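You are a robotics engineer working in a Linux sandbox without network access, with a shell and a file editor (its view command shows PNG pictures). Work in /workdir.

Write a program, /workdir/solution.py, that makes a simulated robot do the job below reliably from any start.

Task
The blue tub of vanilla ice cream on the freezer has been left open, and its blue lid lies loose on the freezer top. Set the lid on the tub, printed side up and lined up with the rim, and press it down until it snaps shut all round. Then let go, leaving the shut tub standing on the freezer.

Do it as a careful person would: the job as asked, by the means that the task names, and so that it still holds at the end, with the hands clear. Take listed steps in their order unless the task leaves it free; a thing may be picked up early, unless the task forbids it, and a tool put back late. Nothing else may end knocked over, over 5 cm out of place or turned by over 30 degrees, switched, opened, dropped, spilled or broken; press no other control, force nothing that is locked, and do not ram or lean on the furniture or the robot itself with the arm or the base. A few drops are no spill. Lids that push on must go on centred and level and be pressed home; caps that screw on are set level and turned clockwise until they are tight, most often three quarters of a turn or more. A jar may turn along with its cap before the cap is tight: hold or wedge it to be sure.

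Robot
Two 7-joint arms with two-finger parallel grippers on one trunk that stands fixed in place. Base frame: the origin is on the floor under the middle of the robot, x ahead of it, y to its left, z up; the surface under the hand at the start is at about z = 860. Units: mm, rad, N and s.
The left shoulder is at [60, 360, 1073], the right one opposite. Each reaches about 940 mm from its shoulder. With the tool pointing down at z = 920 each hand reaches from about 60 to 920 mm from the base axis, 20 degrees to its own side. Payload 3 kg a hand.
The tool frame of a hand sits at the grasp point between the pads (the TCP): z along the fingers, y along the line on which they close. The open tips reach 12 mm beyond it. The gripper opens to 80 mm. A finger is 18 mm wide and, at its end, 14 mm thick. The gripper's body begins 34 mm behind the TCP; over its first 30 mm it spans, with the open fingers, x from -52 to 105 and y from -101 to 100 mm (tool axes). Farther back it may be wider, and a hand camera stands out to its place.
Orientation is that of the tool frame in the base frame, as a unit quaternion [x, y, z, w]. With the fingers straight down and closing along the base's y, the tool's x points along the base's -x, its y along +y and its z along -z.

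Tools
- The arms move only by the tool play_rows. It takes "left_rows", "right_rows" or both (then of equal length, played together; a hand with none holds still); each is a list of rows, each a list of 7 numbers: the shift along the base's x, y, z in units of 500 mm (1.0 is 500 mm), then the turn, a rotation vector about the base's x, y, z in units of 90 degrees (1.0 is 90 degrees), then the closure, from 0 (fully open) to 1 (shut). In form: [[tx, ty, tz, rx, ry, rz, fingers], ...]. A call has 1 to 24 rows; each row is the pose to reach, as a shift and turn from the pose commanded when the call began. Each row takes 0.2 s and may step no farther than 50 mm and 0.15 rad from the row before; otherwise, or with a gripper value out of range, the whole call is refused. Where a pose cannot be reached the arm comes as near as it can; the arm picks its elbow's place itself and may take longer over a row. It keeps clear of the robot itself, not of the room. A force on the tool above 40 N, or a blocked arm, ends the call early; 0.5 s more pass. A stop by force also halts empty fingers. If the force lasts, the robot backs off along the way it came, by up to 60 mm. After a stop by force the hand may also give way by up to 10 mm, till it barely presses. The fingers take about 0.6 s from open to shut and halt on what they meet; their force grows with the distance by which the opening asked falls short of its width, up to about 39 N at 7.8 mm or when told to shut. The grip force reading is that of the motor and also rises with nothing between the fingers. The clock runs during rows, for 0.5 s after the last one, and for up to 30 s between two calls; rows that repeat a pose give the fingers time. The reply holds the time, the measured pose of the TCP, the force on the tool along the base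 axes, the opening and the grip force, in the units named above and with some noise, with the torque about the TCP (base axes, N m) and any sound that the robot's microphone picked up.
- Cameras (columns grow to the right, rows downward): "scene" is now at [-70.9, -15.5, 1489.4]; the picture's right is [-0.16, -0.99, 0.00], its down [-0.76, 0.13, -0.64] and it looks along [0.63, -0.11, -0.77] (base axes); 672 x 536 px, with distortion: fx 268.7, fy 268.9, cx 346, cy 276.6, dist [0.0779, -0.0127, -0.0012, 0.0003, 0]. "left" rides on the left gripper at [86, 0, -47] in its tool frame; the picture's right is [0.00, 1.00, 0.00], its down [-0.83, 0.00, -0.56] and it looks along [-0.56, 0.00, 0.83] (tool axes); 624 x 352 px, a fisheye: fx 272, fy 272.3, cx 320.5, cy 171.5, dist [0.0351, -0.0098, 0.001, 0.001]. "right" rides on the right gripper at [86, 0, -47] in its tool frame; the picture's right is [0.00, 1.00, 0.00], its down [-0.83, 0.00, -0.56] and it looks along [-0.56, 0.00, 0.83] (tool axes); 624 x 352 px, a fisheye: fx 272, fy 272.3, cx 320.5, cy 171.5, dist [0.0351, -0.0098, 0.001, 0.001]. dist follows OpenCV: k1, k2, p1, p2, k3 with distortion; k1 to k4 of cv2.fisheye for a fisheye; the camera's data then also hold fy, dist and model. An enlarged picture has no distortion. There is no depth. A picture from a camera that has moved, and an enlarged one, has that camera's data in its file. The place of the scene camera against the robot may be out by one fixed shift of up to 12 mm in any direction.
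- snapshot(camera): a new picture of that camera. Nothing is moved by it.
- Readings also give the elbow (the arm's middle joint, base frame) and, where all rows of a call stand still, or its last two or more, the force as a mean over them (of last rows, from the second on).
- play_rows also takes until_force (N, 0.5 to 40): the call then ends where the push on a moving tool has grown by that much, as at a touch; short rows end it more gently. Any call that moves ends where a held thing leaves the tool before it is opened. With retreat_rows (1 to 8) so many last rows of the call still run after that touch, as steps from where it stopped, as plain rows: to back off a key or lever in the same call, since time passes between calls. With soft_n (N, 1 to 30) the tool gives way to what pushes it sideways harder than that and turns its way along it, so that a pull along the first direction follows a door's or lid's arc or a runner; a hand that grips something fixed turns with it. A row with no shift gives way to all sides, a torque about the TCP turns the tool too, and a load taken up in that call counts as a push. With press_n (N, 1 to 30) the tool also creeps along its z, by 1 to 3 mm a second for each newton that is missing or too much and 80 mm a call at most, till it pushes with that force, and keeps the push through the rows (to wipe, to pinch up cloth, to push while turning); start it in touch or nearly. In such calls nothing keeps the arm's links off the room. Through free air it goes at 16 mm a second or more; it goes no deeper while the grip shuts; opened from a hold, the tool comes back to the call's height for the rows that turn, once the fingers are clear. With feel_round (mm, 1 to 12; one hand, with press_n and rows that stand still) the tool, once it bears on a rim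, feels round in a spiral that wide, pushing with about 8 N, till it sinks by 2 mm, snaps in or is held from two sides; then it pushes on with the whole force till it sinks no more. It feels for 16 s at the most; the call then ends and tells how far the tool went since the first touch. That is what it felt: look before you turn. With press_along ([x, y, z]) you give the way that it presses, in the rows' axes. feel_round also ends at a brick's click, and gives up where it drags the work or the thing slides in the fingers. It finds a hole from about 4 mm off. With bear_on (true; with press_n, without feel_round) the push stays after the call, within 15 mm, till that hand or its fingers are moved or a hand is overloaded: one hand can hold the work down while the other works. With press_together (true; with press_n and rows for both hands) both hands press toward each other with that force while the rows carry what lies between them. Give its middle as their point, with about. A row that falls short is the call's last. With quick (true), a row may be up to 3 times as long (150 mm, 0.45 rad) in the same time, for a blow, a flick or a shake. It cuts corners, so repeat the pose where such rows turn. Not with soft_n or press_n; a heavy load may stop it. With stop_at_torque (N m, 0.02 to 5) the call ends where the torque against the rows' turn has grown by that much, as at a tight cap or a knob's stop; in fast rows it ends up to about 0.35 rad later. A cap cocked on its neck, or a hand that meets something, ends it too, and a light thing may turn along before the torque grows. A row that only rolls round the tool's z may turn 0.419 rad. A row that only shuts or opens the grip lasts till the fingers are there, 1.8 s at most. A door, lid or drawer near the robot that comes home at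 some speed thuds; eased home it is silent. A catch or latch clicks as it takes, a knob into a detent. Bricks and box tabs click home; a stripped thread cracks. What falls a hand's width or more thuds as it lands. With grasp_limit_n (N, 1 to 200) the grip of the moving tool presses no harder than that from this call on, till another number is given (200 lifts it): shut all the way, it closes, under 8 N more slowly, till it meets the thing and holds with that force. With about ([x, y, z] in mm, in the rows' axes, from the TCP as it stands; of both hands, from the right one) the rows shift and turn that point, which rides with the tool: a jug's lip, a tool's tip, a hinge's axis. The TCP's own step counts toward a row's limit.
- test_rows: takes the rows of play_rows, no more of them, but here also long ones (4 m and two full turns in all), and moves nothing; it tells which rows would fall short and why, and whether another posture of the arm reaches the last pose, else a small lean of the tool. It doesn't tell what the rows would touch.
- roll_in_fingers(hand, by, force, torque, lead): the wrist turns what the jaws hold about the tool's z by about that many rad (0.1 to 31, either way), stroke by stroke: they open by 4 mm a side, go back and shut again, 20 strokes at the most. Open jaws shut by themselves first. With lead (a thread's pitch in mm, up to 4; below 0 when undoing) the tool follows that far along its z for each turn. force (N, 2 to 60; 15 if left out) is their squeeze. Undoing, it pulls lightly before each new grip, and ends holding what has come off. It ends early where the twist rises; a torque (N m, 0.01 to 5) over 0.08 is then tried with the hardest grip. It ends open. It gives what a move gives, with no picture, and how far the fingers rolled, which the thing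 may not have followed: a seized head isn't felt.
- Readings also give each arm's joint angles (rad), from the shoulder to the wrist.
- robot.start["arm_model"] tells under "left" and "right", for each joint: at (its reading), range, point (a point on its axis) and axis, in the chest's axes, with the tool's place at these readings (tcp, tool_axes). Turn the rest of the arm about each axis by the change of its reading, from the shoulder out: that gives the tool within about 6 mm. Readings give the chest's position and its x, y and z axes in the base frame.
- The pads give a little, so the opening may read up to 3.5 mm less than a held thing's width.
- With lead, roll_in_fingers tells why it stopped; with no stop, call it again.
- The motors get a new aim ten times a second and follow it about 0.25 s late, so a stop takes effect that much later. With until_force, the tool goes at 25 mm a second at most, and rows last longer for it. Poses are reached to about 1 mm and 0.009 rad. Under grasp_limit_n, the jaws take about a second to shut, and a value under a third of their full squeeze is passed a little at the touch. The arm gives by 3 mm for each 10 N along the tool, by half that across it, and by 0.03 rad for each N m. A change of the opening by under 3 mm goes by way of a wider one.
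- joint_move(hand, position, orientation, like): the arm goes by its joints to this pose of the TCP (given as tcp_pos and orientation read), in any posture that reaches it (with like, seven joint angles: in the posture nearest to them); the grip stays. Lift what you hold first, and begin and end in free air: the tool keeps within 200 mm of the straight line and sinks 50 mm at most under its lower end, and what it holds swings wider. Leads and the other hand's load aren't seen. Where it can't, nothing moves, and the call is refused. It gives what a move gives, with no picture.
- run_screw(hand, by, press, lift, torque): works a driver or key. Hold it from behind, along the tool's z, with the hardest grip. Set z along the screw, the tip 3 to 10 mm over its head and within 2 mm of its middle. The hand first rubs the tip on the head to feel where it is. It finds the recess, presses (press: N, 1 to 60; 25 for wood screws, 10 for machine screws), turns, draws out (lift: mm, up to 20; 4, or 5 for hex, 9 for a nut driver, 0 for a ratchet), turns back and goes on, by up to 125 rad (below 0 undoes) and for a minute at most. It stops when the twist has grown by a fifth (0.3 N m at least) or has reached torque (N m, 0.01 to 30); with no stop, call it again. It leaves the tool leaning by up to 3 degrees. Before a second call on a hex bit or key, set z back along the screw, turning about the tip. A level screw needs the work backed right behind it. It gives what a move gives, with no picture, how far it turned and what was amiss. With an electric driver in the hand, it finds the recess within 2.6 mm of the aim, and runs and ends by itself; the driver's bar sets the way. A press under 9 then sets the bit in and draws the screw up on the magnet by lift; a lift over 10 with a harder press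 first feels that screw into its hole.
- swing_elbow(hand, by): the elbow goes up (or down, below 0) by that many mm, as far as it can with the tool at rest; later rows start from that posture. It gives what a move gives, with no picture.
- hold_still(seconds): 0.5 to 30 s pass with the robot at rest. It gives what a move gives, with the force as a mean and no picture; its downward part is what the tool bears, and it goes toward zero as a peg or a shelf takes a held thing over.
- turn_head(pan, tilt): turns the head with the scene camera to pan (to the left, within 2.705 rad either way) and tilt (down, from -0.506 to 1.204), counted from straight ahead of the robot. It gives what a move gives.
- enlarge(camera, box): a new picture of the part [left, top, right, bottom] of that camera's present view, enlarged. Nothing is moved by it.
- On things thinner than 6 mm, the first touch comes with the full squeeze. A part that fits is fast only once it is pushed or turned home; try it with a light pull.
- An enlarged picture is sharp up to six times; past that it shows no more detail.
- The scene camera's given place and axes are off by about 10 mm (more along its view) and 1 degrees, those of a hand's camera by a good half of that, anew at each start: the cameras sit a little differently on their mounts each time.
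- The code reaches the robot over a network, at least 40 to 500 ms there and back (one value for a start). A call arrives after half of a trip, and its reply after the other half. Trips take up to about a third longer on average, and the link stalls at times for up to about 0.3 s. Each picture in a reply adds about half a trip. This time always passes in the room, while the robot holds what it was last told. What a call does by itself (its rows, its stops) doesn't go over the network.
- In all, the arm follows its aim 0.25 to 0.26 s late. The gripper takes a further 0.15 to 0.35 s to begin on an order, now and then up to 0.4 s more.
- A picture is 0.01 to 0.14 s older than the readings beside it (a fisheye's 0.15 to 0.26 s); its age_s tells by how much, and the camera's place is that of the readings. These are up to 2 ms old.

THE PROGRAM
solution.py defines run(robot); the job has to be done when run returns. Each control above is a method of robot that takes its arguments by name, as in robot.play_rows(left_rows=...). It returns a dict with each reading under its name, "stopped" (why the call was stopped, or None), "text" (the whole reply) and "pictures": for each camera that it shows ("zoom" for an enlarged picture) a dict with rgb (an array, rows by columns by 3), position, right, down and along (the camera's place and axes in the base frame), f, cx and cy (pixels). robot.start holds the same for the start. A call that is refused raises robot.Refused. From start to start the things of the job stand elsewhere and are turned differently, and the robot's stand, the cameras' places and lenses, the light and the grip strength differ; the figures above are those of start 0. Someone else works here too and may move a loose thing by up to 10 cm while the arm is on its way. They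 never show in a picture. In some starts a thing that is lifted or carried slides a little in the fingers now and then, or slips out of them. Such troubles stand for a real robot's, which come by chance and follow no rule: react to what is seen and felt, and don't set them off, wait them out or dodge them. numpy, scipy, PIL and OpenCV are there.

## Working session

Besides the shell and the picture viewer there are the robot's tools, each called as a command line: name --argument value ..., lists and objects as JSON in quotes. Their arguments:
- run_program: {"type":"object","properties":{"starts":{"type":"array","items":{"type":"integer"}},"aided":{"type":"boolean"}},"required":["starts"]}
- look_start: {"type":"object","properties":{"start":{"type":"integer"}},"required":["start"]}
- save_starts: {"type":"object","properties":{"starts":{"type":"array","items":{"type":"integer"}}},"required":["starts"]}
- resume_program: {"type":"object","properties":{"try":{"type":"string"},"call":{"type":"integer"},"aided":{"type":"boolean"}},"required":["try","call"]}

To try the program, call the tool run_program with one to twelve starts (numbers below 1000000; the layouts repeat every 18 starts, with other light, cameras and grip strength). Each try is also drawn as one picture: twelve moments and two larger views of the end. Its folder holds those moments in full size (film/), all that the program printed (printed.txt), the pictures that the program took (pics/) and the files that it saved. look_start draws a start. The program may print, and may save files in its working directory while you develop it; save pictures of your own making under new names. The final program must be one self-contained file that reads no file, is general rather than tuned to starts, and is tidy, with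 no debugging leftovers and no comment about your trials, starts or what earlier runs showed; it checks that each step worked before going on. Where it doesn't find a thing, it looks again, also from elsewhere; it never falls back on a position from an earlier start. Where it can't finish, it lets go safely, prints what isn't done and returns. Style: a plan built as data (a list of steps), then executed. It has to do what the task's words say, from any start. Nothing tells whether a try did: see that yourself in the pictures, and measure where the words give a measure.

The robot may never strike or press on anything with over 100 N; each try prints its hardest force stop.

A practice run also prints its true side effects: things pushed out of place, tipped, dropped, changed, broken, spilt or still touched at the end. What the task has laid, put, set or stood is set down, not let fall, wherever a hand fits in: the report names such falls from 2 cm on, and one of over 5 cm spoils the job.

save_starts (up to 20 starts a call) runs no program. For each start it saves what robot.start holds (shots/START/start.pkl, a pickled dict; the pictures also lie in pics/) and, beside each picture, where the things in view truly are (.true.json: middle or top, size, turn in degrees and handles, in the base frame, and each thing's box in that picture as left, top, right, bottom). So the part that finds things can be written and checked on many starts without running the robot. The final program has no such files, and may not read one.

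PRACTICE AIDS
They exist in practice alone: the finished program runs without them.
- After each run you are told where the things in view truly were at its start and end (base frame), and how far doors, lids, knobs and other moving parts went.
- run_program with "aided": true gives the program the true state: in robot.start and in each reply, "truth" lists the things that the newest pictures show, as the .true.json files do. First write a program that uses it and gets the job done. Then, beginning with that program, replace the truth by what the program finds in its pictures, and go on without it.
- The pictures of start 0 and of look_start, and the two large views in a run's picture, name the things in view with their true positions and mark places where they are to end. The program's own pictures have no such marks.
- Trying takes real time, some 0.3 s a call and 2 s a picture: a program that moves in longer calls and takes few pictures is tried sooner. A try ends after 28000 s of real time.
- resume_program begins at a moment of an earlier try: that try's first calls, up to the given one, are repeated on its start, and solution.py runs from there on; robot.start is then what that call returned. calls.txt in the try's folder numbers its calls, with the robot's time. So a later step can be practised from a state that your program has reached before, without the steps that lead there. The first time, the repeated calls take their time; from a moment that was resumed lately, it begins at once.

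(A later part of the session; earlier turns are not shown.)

```bash
cd /workdir && cat -n dev/main.py | sed -n 1,420p
```

```text
     1	"""Set the loose lid on the ice cream tub and press it shut.
     2	
     3	The lid is wider than a gripper opens. It is therefore nudged to a place where both hands have room,
     4	clamped between their fingertips, carried to the tub and pressed home. PLAN, at the end, lists the steps.
     5	
     6	Units: mm, rad, N, in the base frame.
     7	The pose of a thing is (x, y, z of its underside, yaw of its long axis).
     8	The pose of a hand is (x, y, z of the front edge of its fingertips, yaw that it faces, lean that way).
     9	"""
    10	from collections import namedtuple
    11	from itertools import product
    12	
    13	import cv2
    14	import numpy as np
    15	from scipy.ndimage import gaussian_filter1d
    16	from scipy.optimize import least_squares, nnls
    17	from scipy.spatial.transform import Rotation
    18	
    19	rad = np.radians
    20	UP = np.array([0., 0., 1.])
    21	
    22	# The things. An outline is a rounded rectangle: half length, half width, height over the underside.
    23	Ring = namedtuple('Ring', 'a b z')
    24	ROUNDNESS = 3.92
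    25	LID_FOOT, LID_TOP = Ring(85., 57.3, 0.), Ring(85., 58.3, 8.4)
    26	ICE_CREAM, RIM_INSIDE, RIM = Ring(75.84, 51.89, 59.7), Ring(78.95, 53.69, 89.), Ring(81.5, 56.3, 89.)
    27	RINGS = {'lid': (LID_FOOT, LID_TOP), 'tub': (ICE_CREAM, RIM_INSIDE)}
    28	LID_THICKNESS = 9.4
    29	SHUT_HEIGHT = 94.2
    30	SEAT_HEIGHT = SHUT_HEIGHT - LID_THICKNESS
    31	NOMINAL_SURFACE = 860.
    32	HANDLE_HEIGHT = 42.
    33	
    34	# The robot.
    35	HANDS = ('left', 'right')
    36	SIDE = {'left': 1, 'right': -1}
    37	PARK = {hand: np.array([450., 330. * SIDE[hand], 1140., 0., 0.]) for hand in HANDS}
    38	TIP = np.array([-9., 0., 12.4])
    39	CAMERA = np.array([86., 0., -47.])
    40	FINGER_WIDTH = 18.
    41	FINGER_POINTS = [(x, s * y, z) for x in (-9, 9) for s in (-1, 1) for y, z in ((44, 12.4), (64, -15))]
    42	BODY_POINTS = ([(x, y, -34) for x in (-28, 28) for y in range(-100, 101, 25)]
    43	               + [(x, y, z) for x, z in ((-52, -45), (68, -30), (105, -30)) for y in (-20, 20)])
    44	HULL = np.array(FINGER_POINTS + BODY_POINTS, float) - TIP
    45	ARM_LENGTH, WRIST_HEIGHT, WRIST_OFFSET = 719., 210., 88.
    46	WRIST_TWIST = rad(-195), rad(105)
    47	ARMS_CROSSING = rad(68)
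    48	
    49	# The way of working. Heights are those of the fingertips over the surface.
    50	OPENING = 60.
    51	SPREAD, PINCHED = 1 - OPENING / 80, 1.
    52	LEANS = rad([12, 22, 32])
    53	TIP_HEIGHT, TRAVEL_HEIGHT, LOOK_HEIGHT = 5., 140., 170.
    54	TOUCH_GAP, OPEN_GAP = 1.4, 9.
    55	SQUEEZE, PRESS = 8., 20.
    56	MAX_SETBACKS = 12
    57	
    58	
    59	class Setback(Exception):
    60	    """A step did not work. The job goes on at the step `resume`, or else at the step's own fallback."""
    61	
    62	    def __init__(self, why, resume=None):
    63	        super().__init__(why)
    64	        self.resume = resume
    65	
    66	
    67	# ---------------------------------------------------------------- geometry
    68	
    69	def heading(yaw):
    70	    yaw = np.asarray(yaw, float)
    71	    return np.stack([np.cos(yaw), np.sin(yaw), 0 * yaw], -1)
    72	
    73	
    74	def wrap(angle, period=2 * np.pi):
    75	    return (angle + period / 2) % period - period / 2
    76	
    77	
    78	def turned(points, yaw):
    79	    return points[..., :1] * heading(yaw) + points[..., 1:2] * heading(yaw + np.pi / 2) + points[..., 2:3] * UP
    80	
    81	
    82	def place(pose, points):
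    83	    return pose[..., :3] + turned(points, pose[..., 3])
    84	
    85	
    86	def local(pose, points):
    87	    return turned(points - pose[..., :3], -pose[..., 3])
    88	
    89	
    90	def at_height(pose, z):
    91	    pose = np.array(pose, float)
    92	    pose[..., 2] = z
    93	    return pose
    94	
    95	
    96	def apart(one, other):
    97	    """The farthest that a point of a thing's outline lies from its place in the other pose."""
    98	    return np.hypot(*(one - other)[:2]) + LID_TOP.a * abs(wrap(one[3] - other[3], np.pi))
    99	
   100	
   101	def level(points, ring):
   102	    """1 on the ring, less inside, more outside."""
   103	    return (np.abs(points[..., 0] / ring.a) ** ROUNDNESS + np.abs(points[..., 1] / ring.b) ** ROUNDNESS) ** (1 / ROUNDNESS)
   104	
   105	
   106	def outline(ring, count=120):
   107	    points = heading(np.linspace(0, 2 * np.pi, count, endpoint=False)) * [ring.a, ring.b, 0]
   108	    return points / level(points, ring)[:, None] + ring.z * UP
   109	
   110	
   111	def tool_axes(pose):
   112	    ahead, lean = heading(pose[..., 3]), pose[..., 4:5]
   113	    return np.stack([-np.cos(lean) * ahead - np.sin(lean) * UP, heading(pose[..., 3] + np.pi / 2),
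   114	                     np.sin(lean) * ahead - np.cos(lean) * UP], -2)
   115	
   116	
   117	def tool_frame(pose):
   118	    axes = tool_axes(pose)
   119	    return pose[:3] - TIP @ axes, Rotation.from_matrix(axes.T)
   120	
   121	
   122	def hand_pose(tip, yaw, lean=0.):
   123	    return np.stack(np.broadcast_arrays(tip[..., 0], tip[..., 1], tip[..., 2], yaw, lean), -1)
   124	
   125	
   126	def viewpoint(target, yaw, lean, distance, sideways=0.):
   127	    """A hand pose whose camera has the target in the free part of its picture."""
   128	    pose, slant = np.array([0., 0., 0., yaw, lean]), rad(24) + lean
   129	    eye = target - distance * (np.sin(slant) * heading(yaw) - np.cos(slant) * UP) + sideways * heading(yaw + np.pi / 2)
   130	    return hand_pose(eye + (TIP - CAMERA) @ tool_axes(pose), yaw, lean)
   131	
   132	
   133	class Contact:
   134	    """The two spread fingertips of a hand on the lid's edge, at the side or corner that faces `normal`."""
   135	
   136	    def __init__(self, normal):
   137	        self.normal = normal
   138	        edge = at_height(outline(LID_TOP, 2400), 0)
   139	        edge = edge[np.argsort(-edge @ heading(normal))]
   140	        across = edge @ heading(normal + np.pi / 2)
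   141	        count = np.argmax(np.maximum.accumulate(across) - np.minimum.accumulate(across) >= OPENING) + 1
   142	        self.points = edge[[np.argmin(across[:count]), np.argmax(across[:count])]]
   143	        self.middle = self.points.mean(0)
   144	        self.bearing = np.arctan2(self.middle[1], self.middle[0])
   145	
   146	    def steers(self, direction, curvature, friction=.3, support=90.):
   147	        """Whether the lid stays on both fingertips when it is pushed along this arc."""
   148	        wrenches = []
   149	        for (x, y, _), slip in product(self.points, (-friction, friction)):
   150	            outward = [np.sign(v) * abs(v / size) ** (ROUNDNESS - 1) / size for v, size in ((y, LID_TOP.b), (x, LID_TOP.a))]
   151	            fx, fy, _ = -heading(np.arctan2(*outward) + slip)
   152	            wrenches.append([fx, fy, (x * fy - y * fx) / support])
   153	        return nnls(np.transpose(wrenches), np.r_[heading(direction)[:2], support * curvature])[1] < 1e-3
   154	
   155	    def clamp(self, lid, gap, leans=(LEANS[0], LEANS[0])):
   156	        """The poses of both hands, here and opposite, each `gap` short of the lid."""
   157	        out = turned(self.middle + gap * heading(self.normal), lid[..., 3])
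   158	        middle, yaw = lid[..., :3] + TIP_HEIGHT * UP, lid[..., 3] + self.normal
   159	        return {'left': hand_pose(middle + out, yaw - np.pi, leans[0]), 'right': hand_pose(middle - out, yaw, leans[1])}
   160	
   161	    def uncrossed(self, lid):
   162	        """The same pose of the lid, given half turns till this contact lies on the robot's left."""
   163	        lid = np.array(lid, float)
   164	        square = np.arctan2(lid[..., 1], lid[..., 0]) + np.pi / 2 - self.bearing
   165	        lid[..., 3] = square + wrap(lid[..., 3] - square, np.pi)
   166	        return lid
   167	
   168	
   169	# ---------------------------------------------------------------- vision
   170	
   171	Edges = namedtuple('Edges', 'view index points pixels normals')
   172	Sighting = namedtuple('Sighting', 'pose support')
   173	
   174	
   175	class View:
   176	    """A picture of a hand camera. `mount` is that camera's correction: a turn (0.01 rad), then a shift."""
   177	
   178	    def __init__(self, picture, mount):
   179	        self.picture, self.mount = picture, mount
   180	        rgb = cv2.GaussianBlur(picture['rgb'].astype(np.float32), (0, 0), .6)
   181	        light = rgb.sum(2)
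   182	        self.tint = np.log(((rgb[..., 0] + rgb[..., 1]) / 2 + 6) / (rgb[..., 2] + 6))
   183	        self.tint -= np.median(self.tint[light >= min(150, np.median(light))])
   184	        self.shade = np.log(light + 18)
   185	        self.tint[light < 12] = self.shade[light < 12] = np.nan
   186	        self.axes = np.array([picture['right'], picture['down'], picture['along']])
   187	
   188	    def eye(self):
   189	        return self.picture['position'] + self.mount[3:] @ self.axes
   190	
   191	    def project(self, points):
   192	        picture = self.picture
   193	        ray = (points - self.eye()) @ (cv2.Rodrigues(self.mount[:3] / 100)[0] @ self.axes).T
   194	        off_axis = np.hypot(ray[..., 0], ray[..., 1]) + 1e-9
   195	        angle = np.arctan2(off_axis, ray[..., 2])
   196	        scale = angle * np.polyval([*picture['dist'][::-1], 1], angle ** 2) / off_axis
   197	        return ray[..., :2] * scale[..., None] * [picture['f'], picture['fy']] + [picture['cx'], picture['cy']]
   198	
   199	
   200	def sample(layer, pixels):
   201	    return cv2.remap(layer, np.clip(pixels, -9, 9999).astype(np.float32), None, cv2.INTER_LINEAR, borderValue=np.nan)
   202	
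   203	
   204	def grid(xs, ys):
   205	    return np.stack(np.meshgrid(xs, ys, [0.], indexing='ij'), -1)[:, :, 0]
   206	
   207	
   208	def blobs(view, kind, z, count=2, cell=4.):
   209	    """Rough poses of what has the colour and size of the lid, or of the ice cream in the tub."""
   210	    ring = LID_TOP if kind == 'lid' else ICE_CREAM
   211	    area = grid(np.arange(250, 1100, cell), np.arange(-700, 700, cell))
   212	    tint = np.nan_to_num(sample(view.tint, view.project(area + (z + ring.z) * UP)))
   213	    mask = (tint < -.4 if kind == 'lid' else (tint > .17) & (tint < .65)).astype(np.float32)
   214	    patch, yaws, scores = grid(*[cell * np.arange(-28, 29)] * 2), rad(np.arange(0, 180, 10)), []
   215	    for yaw in yaws:
   216	        size = level(turned(patch, -yaw), ring)
   217	        inside, outside = (size < .95) & (size > (.7 if kind == 'lid' else 0)), (size > 1.07) & (size < 1.3)
   218	        scores.append(cv2.filter2D(mask, -1, inside / inside.sum() - outside / outside.sum()))
   219	    scores = np.array(scores)
   220	    for _ in range(count):
   221	        turn, i, j = np.unravel_index(np.argmax(scores), scores.shape)
   222	        if scores[turn, i, j] < .25:
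   223	            return
   224	        yield np.r_[area[i, j, :2], z, yaws[turn]]
   225	        scores[:, max(i - 15, 0):i + 16, max(j - 15, 0):j + 16] = 0
   226	
   227	
   228	def find_edges(view, kind, pose, reach):
   229	    """The colour edges within `reach` pixels of the thing's outline as it would look at this pose."""
   230	    eye, steps, found = local(pose, view.eye()), np.arange(-reach - 4, reach + 4.01, .25), []
   231	    for ring, other in (RINGS[kind], RINGS[kind][::-1]):
   232	        points = outline(ring)
   233	        behind = level(eye + (points - eye) * (eye[2] - other.z) / (eye[2] - ring.z), other)
   234	        pixels = view.project(place(pose, points))
   235	        normals = (np.roll(pixels, -1, 0) - np.roll(pixels, 1, 0))[:, ::-1] * [1, -1]
   236	        normals *= np.sum(normals * (view.project(place(pose, points * [1.01, 1.01, 1])) - pixels), 1)[:, None]
   237	        normals /= np.linalg.norm(normals, axis=1)[:, None] + 1e-12
   238	        profile = sample(view.tint, pixels[:, None] + normals[:, None] * steps[:, None]) * (-1 if kind == 'lid' else 1)
   239	        good = np.isfinite(profile).all(1)
   240	        profile = np.nan_to_num(profile)
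   241	        fall = -gaussian_filter1d(profile, 3, axis=1, order=1)
   242	        row, peak = np.arange(len(points)), np.argmax(fall[:, 16:-16], 1) + 16
   243	        before, top, after = (fall[row, peak + k] for k in (-1, 0, 1))
   244	        inside, outside = profile[row, peak - 10], profile[row, peak + 10]
   245	        good &= (top > before) & (top > after)
   246	        if kind == 'lid':
   247	            good &= (behind > 1.003) & (inside - outside > .3) & (outside < .35)
   248	        else:
   249	            good &= (behind < .98) & (inside - outside > .1) & (outside > -.12) & (inside > .2)
   250	        offset = steps[peak[good]] + .125 * (before - after)[good] / (before - 2 * top + after)[good]
   251	        found.append((row[good], points[good], pixels[good] + normals[good] * offset[:, None], normals[good]))
   252	    return Edges(view, *map(np.concatenate, zip(*found)))
   253	
   254	
   255	def misfit(edges, pose):
   256	    return np.sum((edges.view.project(place(pose, edges.points)) - edges.pixels) * edges.normals, 1)
   257	
   258	
   259	def fit(views, kind, guess, reaches=(18, 8, 3), slack=.01):
   260	    """Fits the outline to the pictures, z to within about `slack`. Support is the share of it that was seen."""
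   261	    pose = guess
   262	    for reach in reaches:
   263	        edges = [find_edges(view, kind, pose, reach) for view in views]
   264	        if sum(len(e.index) for e in edges) < 15:
   265	            return Sighting(guess, 0.)
   266	        pose = least_squares(lambda p: np.concatenate([misfit(e, p) for e in edges] + [(p[2:3] - guess[2]) / slack]),
   267	                             pose, loss='soft_l1', f_scale=reach / 6, x_scale=[1, 1, min(slack, 1), .01]).x
   268	    seen = np.concatenate([e.index[np.abs(misfit(e, pose)) < 1.2] for e in edges])
   269	    return Sighting(pose, len(set(seen)) / 120)
   270	
   271	
   272	def detect(views, kind, z, slack=.01, needed=.6):
   273	    """The pose of the lid or the tub, wherever the pictures show it, or None."""
   274	    sightings = [fit(views, kind, guess, slack=slack) for view in views for guess in blobs(view, kind, z)]
   275	    best = max(sightings, key=lambda s: s.support, default=Sighting(None, 0.))
   276	    return best.pose if best.support >= needed else None
   277	
   278	
   279	def adjust(sightings, things, mounts, surface, slack):
   280	    """Fits the camera mounts (in place), the things' poses and the surface height to all sightings at once."""
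   281	    def unpack(x):
   282	        mounts['left'][:], mounts['right'][:] = x[:6], x[6:12]
   283	        return {'lid': np.insert(x[12:15], 2, x[18]), 'tub': np.insert(x[15:18], 2, x[18])}
   284	
   285	    def residuals(x):
   286	        poses = unpack(x)
   287	        return np.concatenate([misfit(e, poses[kind]) for kind, e in edges] + [x[:12] * .03, (x[18:] - surface) / slack])
   288	
   289	    x = np.r_[mounts['left'], mounts['right'], np.delete(things['lid'], 2), np.delete(things['tub'], 2), surface]
   290	    edges = [(kind, find_edges(view, kind, np.r_[pose[:3], things[kind][3] + wrap(pose[3] - things[kind][3], np.pi)], 3))
   291	             for view, kind, pose in sightings]
   292	    for scale in (2, .5, .3):
   293	        x = least_squares(residuals, x, loss='soft_l1', f_scale=scale, x_scale='jac', max_nfev=40).x
   294	        things = unpack(x)
   295	        edges = [(kind, find_edges(view, kind, things[kind], 3)) for view, kind, _ in sightings]
   296	    return things
   297	
   298	
   299	def find_ledge(views, middle):
   300	    """The flat strip that the things are on, between the nearest straight line on either side of `middle`.
   301	
   302	    Returns a pose on its front edge that faces inward and its depth, or None."""
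   303	    xs, ys = np.arange(-340., 340., 2.), np.arange(-240., 241., 8.)
   304	    area = grid(xs, ys) + middle
   305	    slopes = [np.abs(np.gradient(sample(view.shade, view.project(area)), axis=0)) for view in views]
   306	    slope = np.ma.median(np.ma.masked_invalid(slopes), axis=0).filled(0)
   307	    yaws = rad(np.arange(-25, 25.1, .5))
   308	    lines = [np.median([np.interp(xs - y * np.tan(yaw), xs, column) for y, column in zip(ys, slope.T)], axis=0) for yaw in yaws]
   309	    best = np.argmax(np.max(lines, axis=1))
   310	    marked = xs[lines[best] > .03]
   311	    front, back = marked[marked < -30], marked[marked > -30]
   312	    if not len(front) or not len(back):
   313	        return None
   314	    return np.r_[middle + [front.max(), 0, 0], yaws[best]], (back.min() - front.max()) * np.cos(yaws[best])
   315	
   316	
   317	# ---------------------------------------------------------------- planning
   318	
   319	GRIPS = [Contact(rad(normal)) for normal in (0, 45, -45, 90)]
   320	Push = namedtuple('Push', 'hand path away lid')
   321	
   322	
   323	def push_patterns():
   324	    """All steady pushes in the lid's frame: the lid's poses along each, and the contact's middle and normal."""
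   325	    lengths, patterns = np.arange(0., 151., 15.), []
   326	    for contact in (Contact(rad(normal)) for normal in range(0, 360, 45)):
   327	        for slant, curvature in product(rad(np.arange(-45, 46, 15)), np.arange(-2, 3) / 400):
   328	            direction, turn = contact.normal + np.pi + slant, curvature * lengths
   329	            if contact.steers(direction, curvature):
   330	                shift = heading(direction + turn / 2) * (lengths * np.sinc(turn / 2 / np.pi))[:, None]
   331	                patterns.append((np.c_[shift, turn], contact.middle, contact.normal))
   332	    return [np.array(part) for part in zip(*patterns)]
   333	
   334	
   335	class Planner:
   336	    """Knows where the arms reach and where the hands have room. All margins are in mm; above 0 is possible."""
   337	
   338	    def __init__(self, start):
   339	        self.shoulder = {hand: np.add(start['chest position'], start['arm_model'][hand]['point'][0]) for hand in HANDS}
   340	        self.patterns = push_patterns()
   341	        self.surface = NOMINAL_SURFACE
   342	        self.tub = self.ledge = self.depth = self.home = None
   343	
   344	    def reach(self, hand, pose):
   345	        axes = tool_axes(pose)
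   346	        arm = pose[..., :3] - (TIP + WRIST_HEIGHT * UP) @ axes - self.shoulder[hand]
   347	        along = np.sum(arm * axes[..., 2, :], -1)
   348	        stretch = np.hypot(np.sqrt(np.sum(arm ** 2, -1) - along ** 2) - WRIST_OFFSET, along)
   349	        twist = SIDE[hand] * (pose[..., 3] - np.arctan2(arm[..., 1], arm[..., 0]))
   350	        return np.min([ARM_LENGTH - 8 - stretch, 200 * (twist - WRIST_TWIST[0]), 200 * (WRIST_TWIST[1] - twist)], axis=0)
   351	
   352	    def from_tub(self, points):
   353	        points = local(self.tub, points)
   354	        return np.hypot(points[..., 0], points[..., 1]) * (1 - 1 / np.maximum(level(points, RIM), 1e-6))
   355	
   356	    def clearance(self, pose):
   357	        """Of a hand near the surface: from the tub, and from handles that may stand behind the ledge."""
   358	        points = pose[..., None, :3] + HULL @ tool_axes(pose)
   359	        body = local(self.ledge, points[..., len(FINGER_POINTS):, :])
   360	        handles = np.where(body[..., 2] < HANDLE_HEIGHT, self.depth + 25 - body[..., 0], np.inf)
   361	        return np.minimum(self.from_tub(points).min(-1) - 4, handles.min(-1))
   362	
   363	    def room(self, lid):
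   364	        """Of the lid: from the ledge's front, from its back, from straying sideways, and from the tub."""
   365	        edge, middle = place(lid[..., None, :], outline(LID_TOP, 16)), local(self.ledge, lid[..., :3])
   366	        return np.stack([middle[..., 0] - 75, self.depth - 8 - local(self.ledge, edge)[..., 0].max(-1),
   367	                         150 - np.abs(middle[..., 1] - local(self.ledge, self.home[:3])[1]), self.from_tub(edge).min(-1) - 15], -1)
   368	
   369	    def crossing(self, grip, lid):
   370	        square = np.arctan2(lid[..., 1], lid[..., 0]) + np.pi / 2
   371	        return 200 * (ARMS_CROSSING - np.maximum(*(np.abs(lid[..., 3] + angle - square) for angle in (grip.normal, grip.bearing))))
   372	
   373	    def at_ledge(self, grip, lid):
   374	        """The margin for clamping the lid on the surface and lifting it."""
   375	        lid = grip.uncrossed(lid)
   376	        margins = [self.crossing(grip, lid)]
   377	        for hand, pose in grip.clamp(lid, OPEN_GAP).items():
   378	            margins += [self.clearance(pose), self.reach(hand, pose), self.reach(hand, at_height(pose, self.surface + TRAVEL_HEIGHT))]
   379	        return np.min(margins, axis=0)
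   380	
   381	    def at_tub(self, grip):
   382	        """The margin for setting the lid on the tub, and the least lean of each hand that gives it ample reach."""
   383	        lid = grip.uncrossed(self.tub)
   384	        margins, leans = [self.crossing(grip, lid)], []
   385	        for hand, poses in grip.clamp(lid, OPEN_GAP, (LEANS, LEANS)).items():
   386	            reach = np.minimum(*(self.reach(hand, at_height(poses, self.surface + z)) for z in (SEAT_HEIGHT, LOOK_HEIGHT)))
   387	            choice = np.argmax(np.minimum(reach, 15))
   388	            margins.append(reach[choice])
   389	            leans.append(LEANS[choice])
   390	        return min(margins), np.array(leans)
   391	
   392	    def grips(self):
   393	        """The grips that can set the lid on the tub, but for those that are much tighter than the best."""
   394	        margins = [self.at_tub(grip)[0] for grip in GRIPS]
   395	        return [grip for grip, margin in zip(GRIPS, margins) if margin > max(0, min(max(margins), 15) - 5)]
   396	
   397	    def readiness(self, lid, grips):
   398	        return np.max([self.at_ledge(grip, lid) for grip in grips], axis=0)
   399	
   400	    def pushes(self, lid):
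   401	        """The pushes that can be made from here, and the margin of each."""
   402	        moves, middles, normals = self.patterns
   403	        lids = np.concatenate([place(lid, moves[..., :3]), lid[3] + moves[..., 3:]], -1)
   404	        normals = lids[..., 3] + normals[:, None]
   405	        tips, outward = place(lids, middles[:, None]) + TIP_HEIGHT * UP, heading(normals)
   406	        allowed = np.all(self.room(lids) >= np.minimum(self.room(lid) - 1, 0), -1)
   407	        options = []
   408	        for backward in (False, True):
   409	            paths = hand_pose(tips + outward * (TOUCH_GAP + backward * FINGER_WIDTH), normals + (0 if backward else np.pi))
   410	            standoff = paths + np.pad(outward, ((0, 0), (0, 0), (0, 2))) * (OPEN_GAP - TOUCH_GAP)
   411	            clear = np.where(allowed, self.clearance(standoff), -1)
   412	            for hand in HANDS:
   413	                natural = SIDE[hand] * rad(-70)
   414	                unwind = np.zeros_like(paths)
   415	                unwind[..., 3] = natural + wrap(paths[:, :1, 3] - natural) - paths[:, :1, 3]
   416	                reach = self.reach(hand, at_height(standoff + unwind, self.surface + TRAVEL_HEIGHT))
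   417	                margin = np.minimum.accumulate(np.minimum(clear, reach), axis=1)
   418	                options.append((hand, paths + unwind, margin))
   419	        margins = np.array([margin for _, _, margin in options])
   420	        choice, margin = np.argmax(np.minimum(margins, 40) + np.array([0, 3, 0, 3])[:, None, None], 0), margins.max(0)
```

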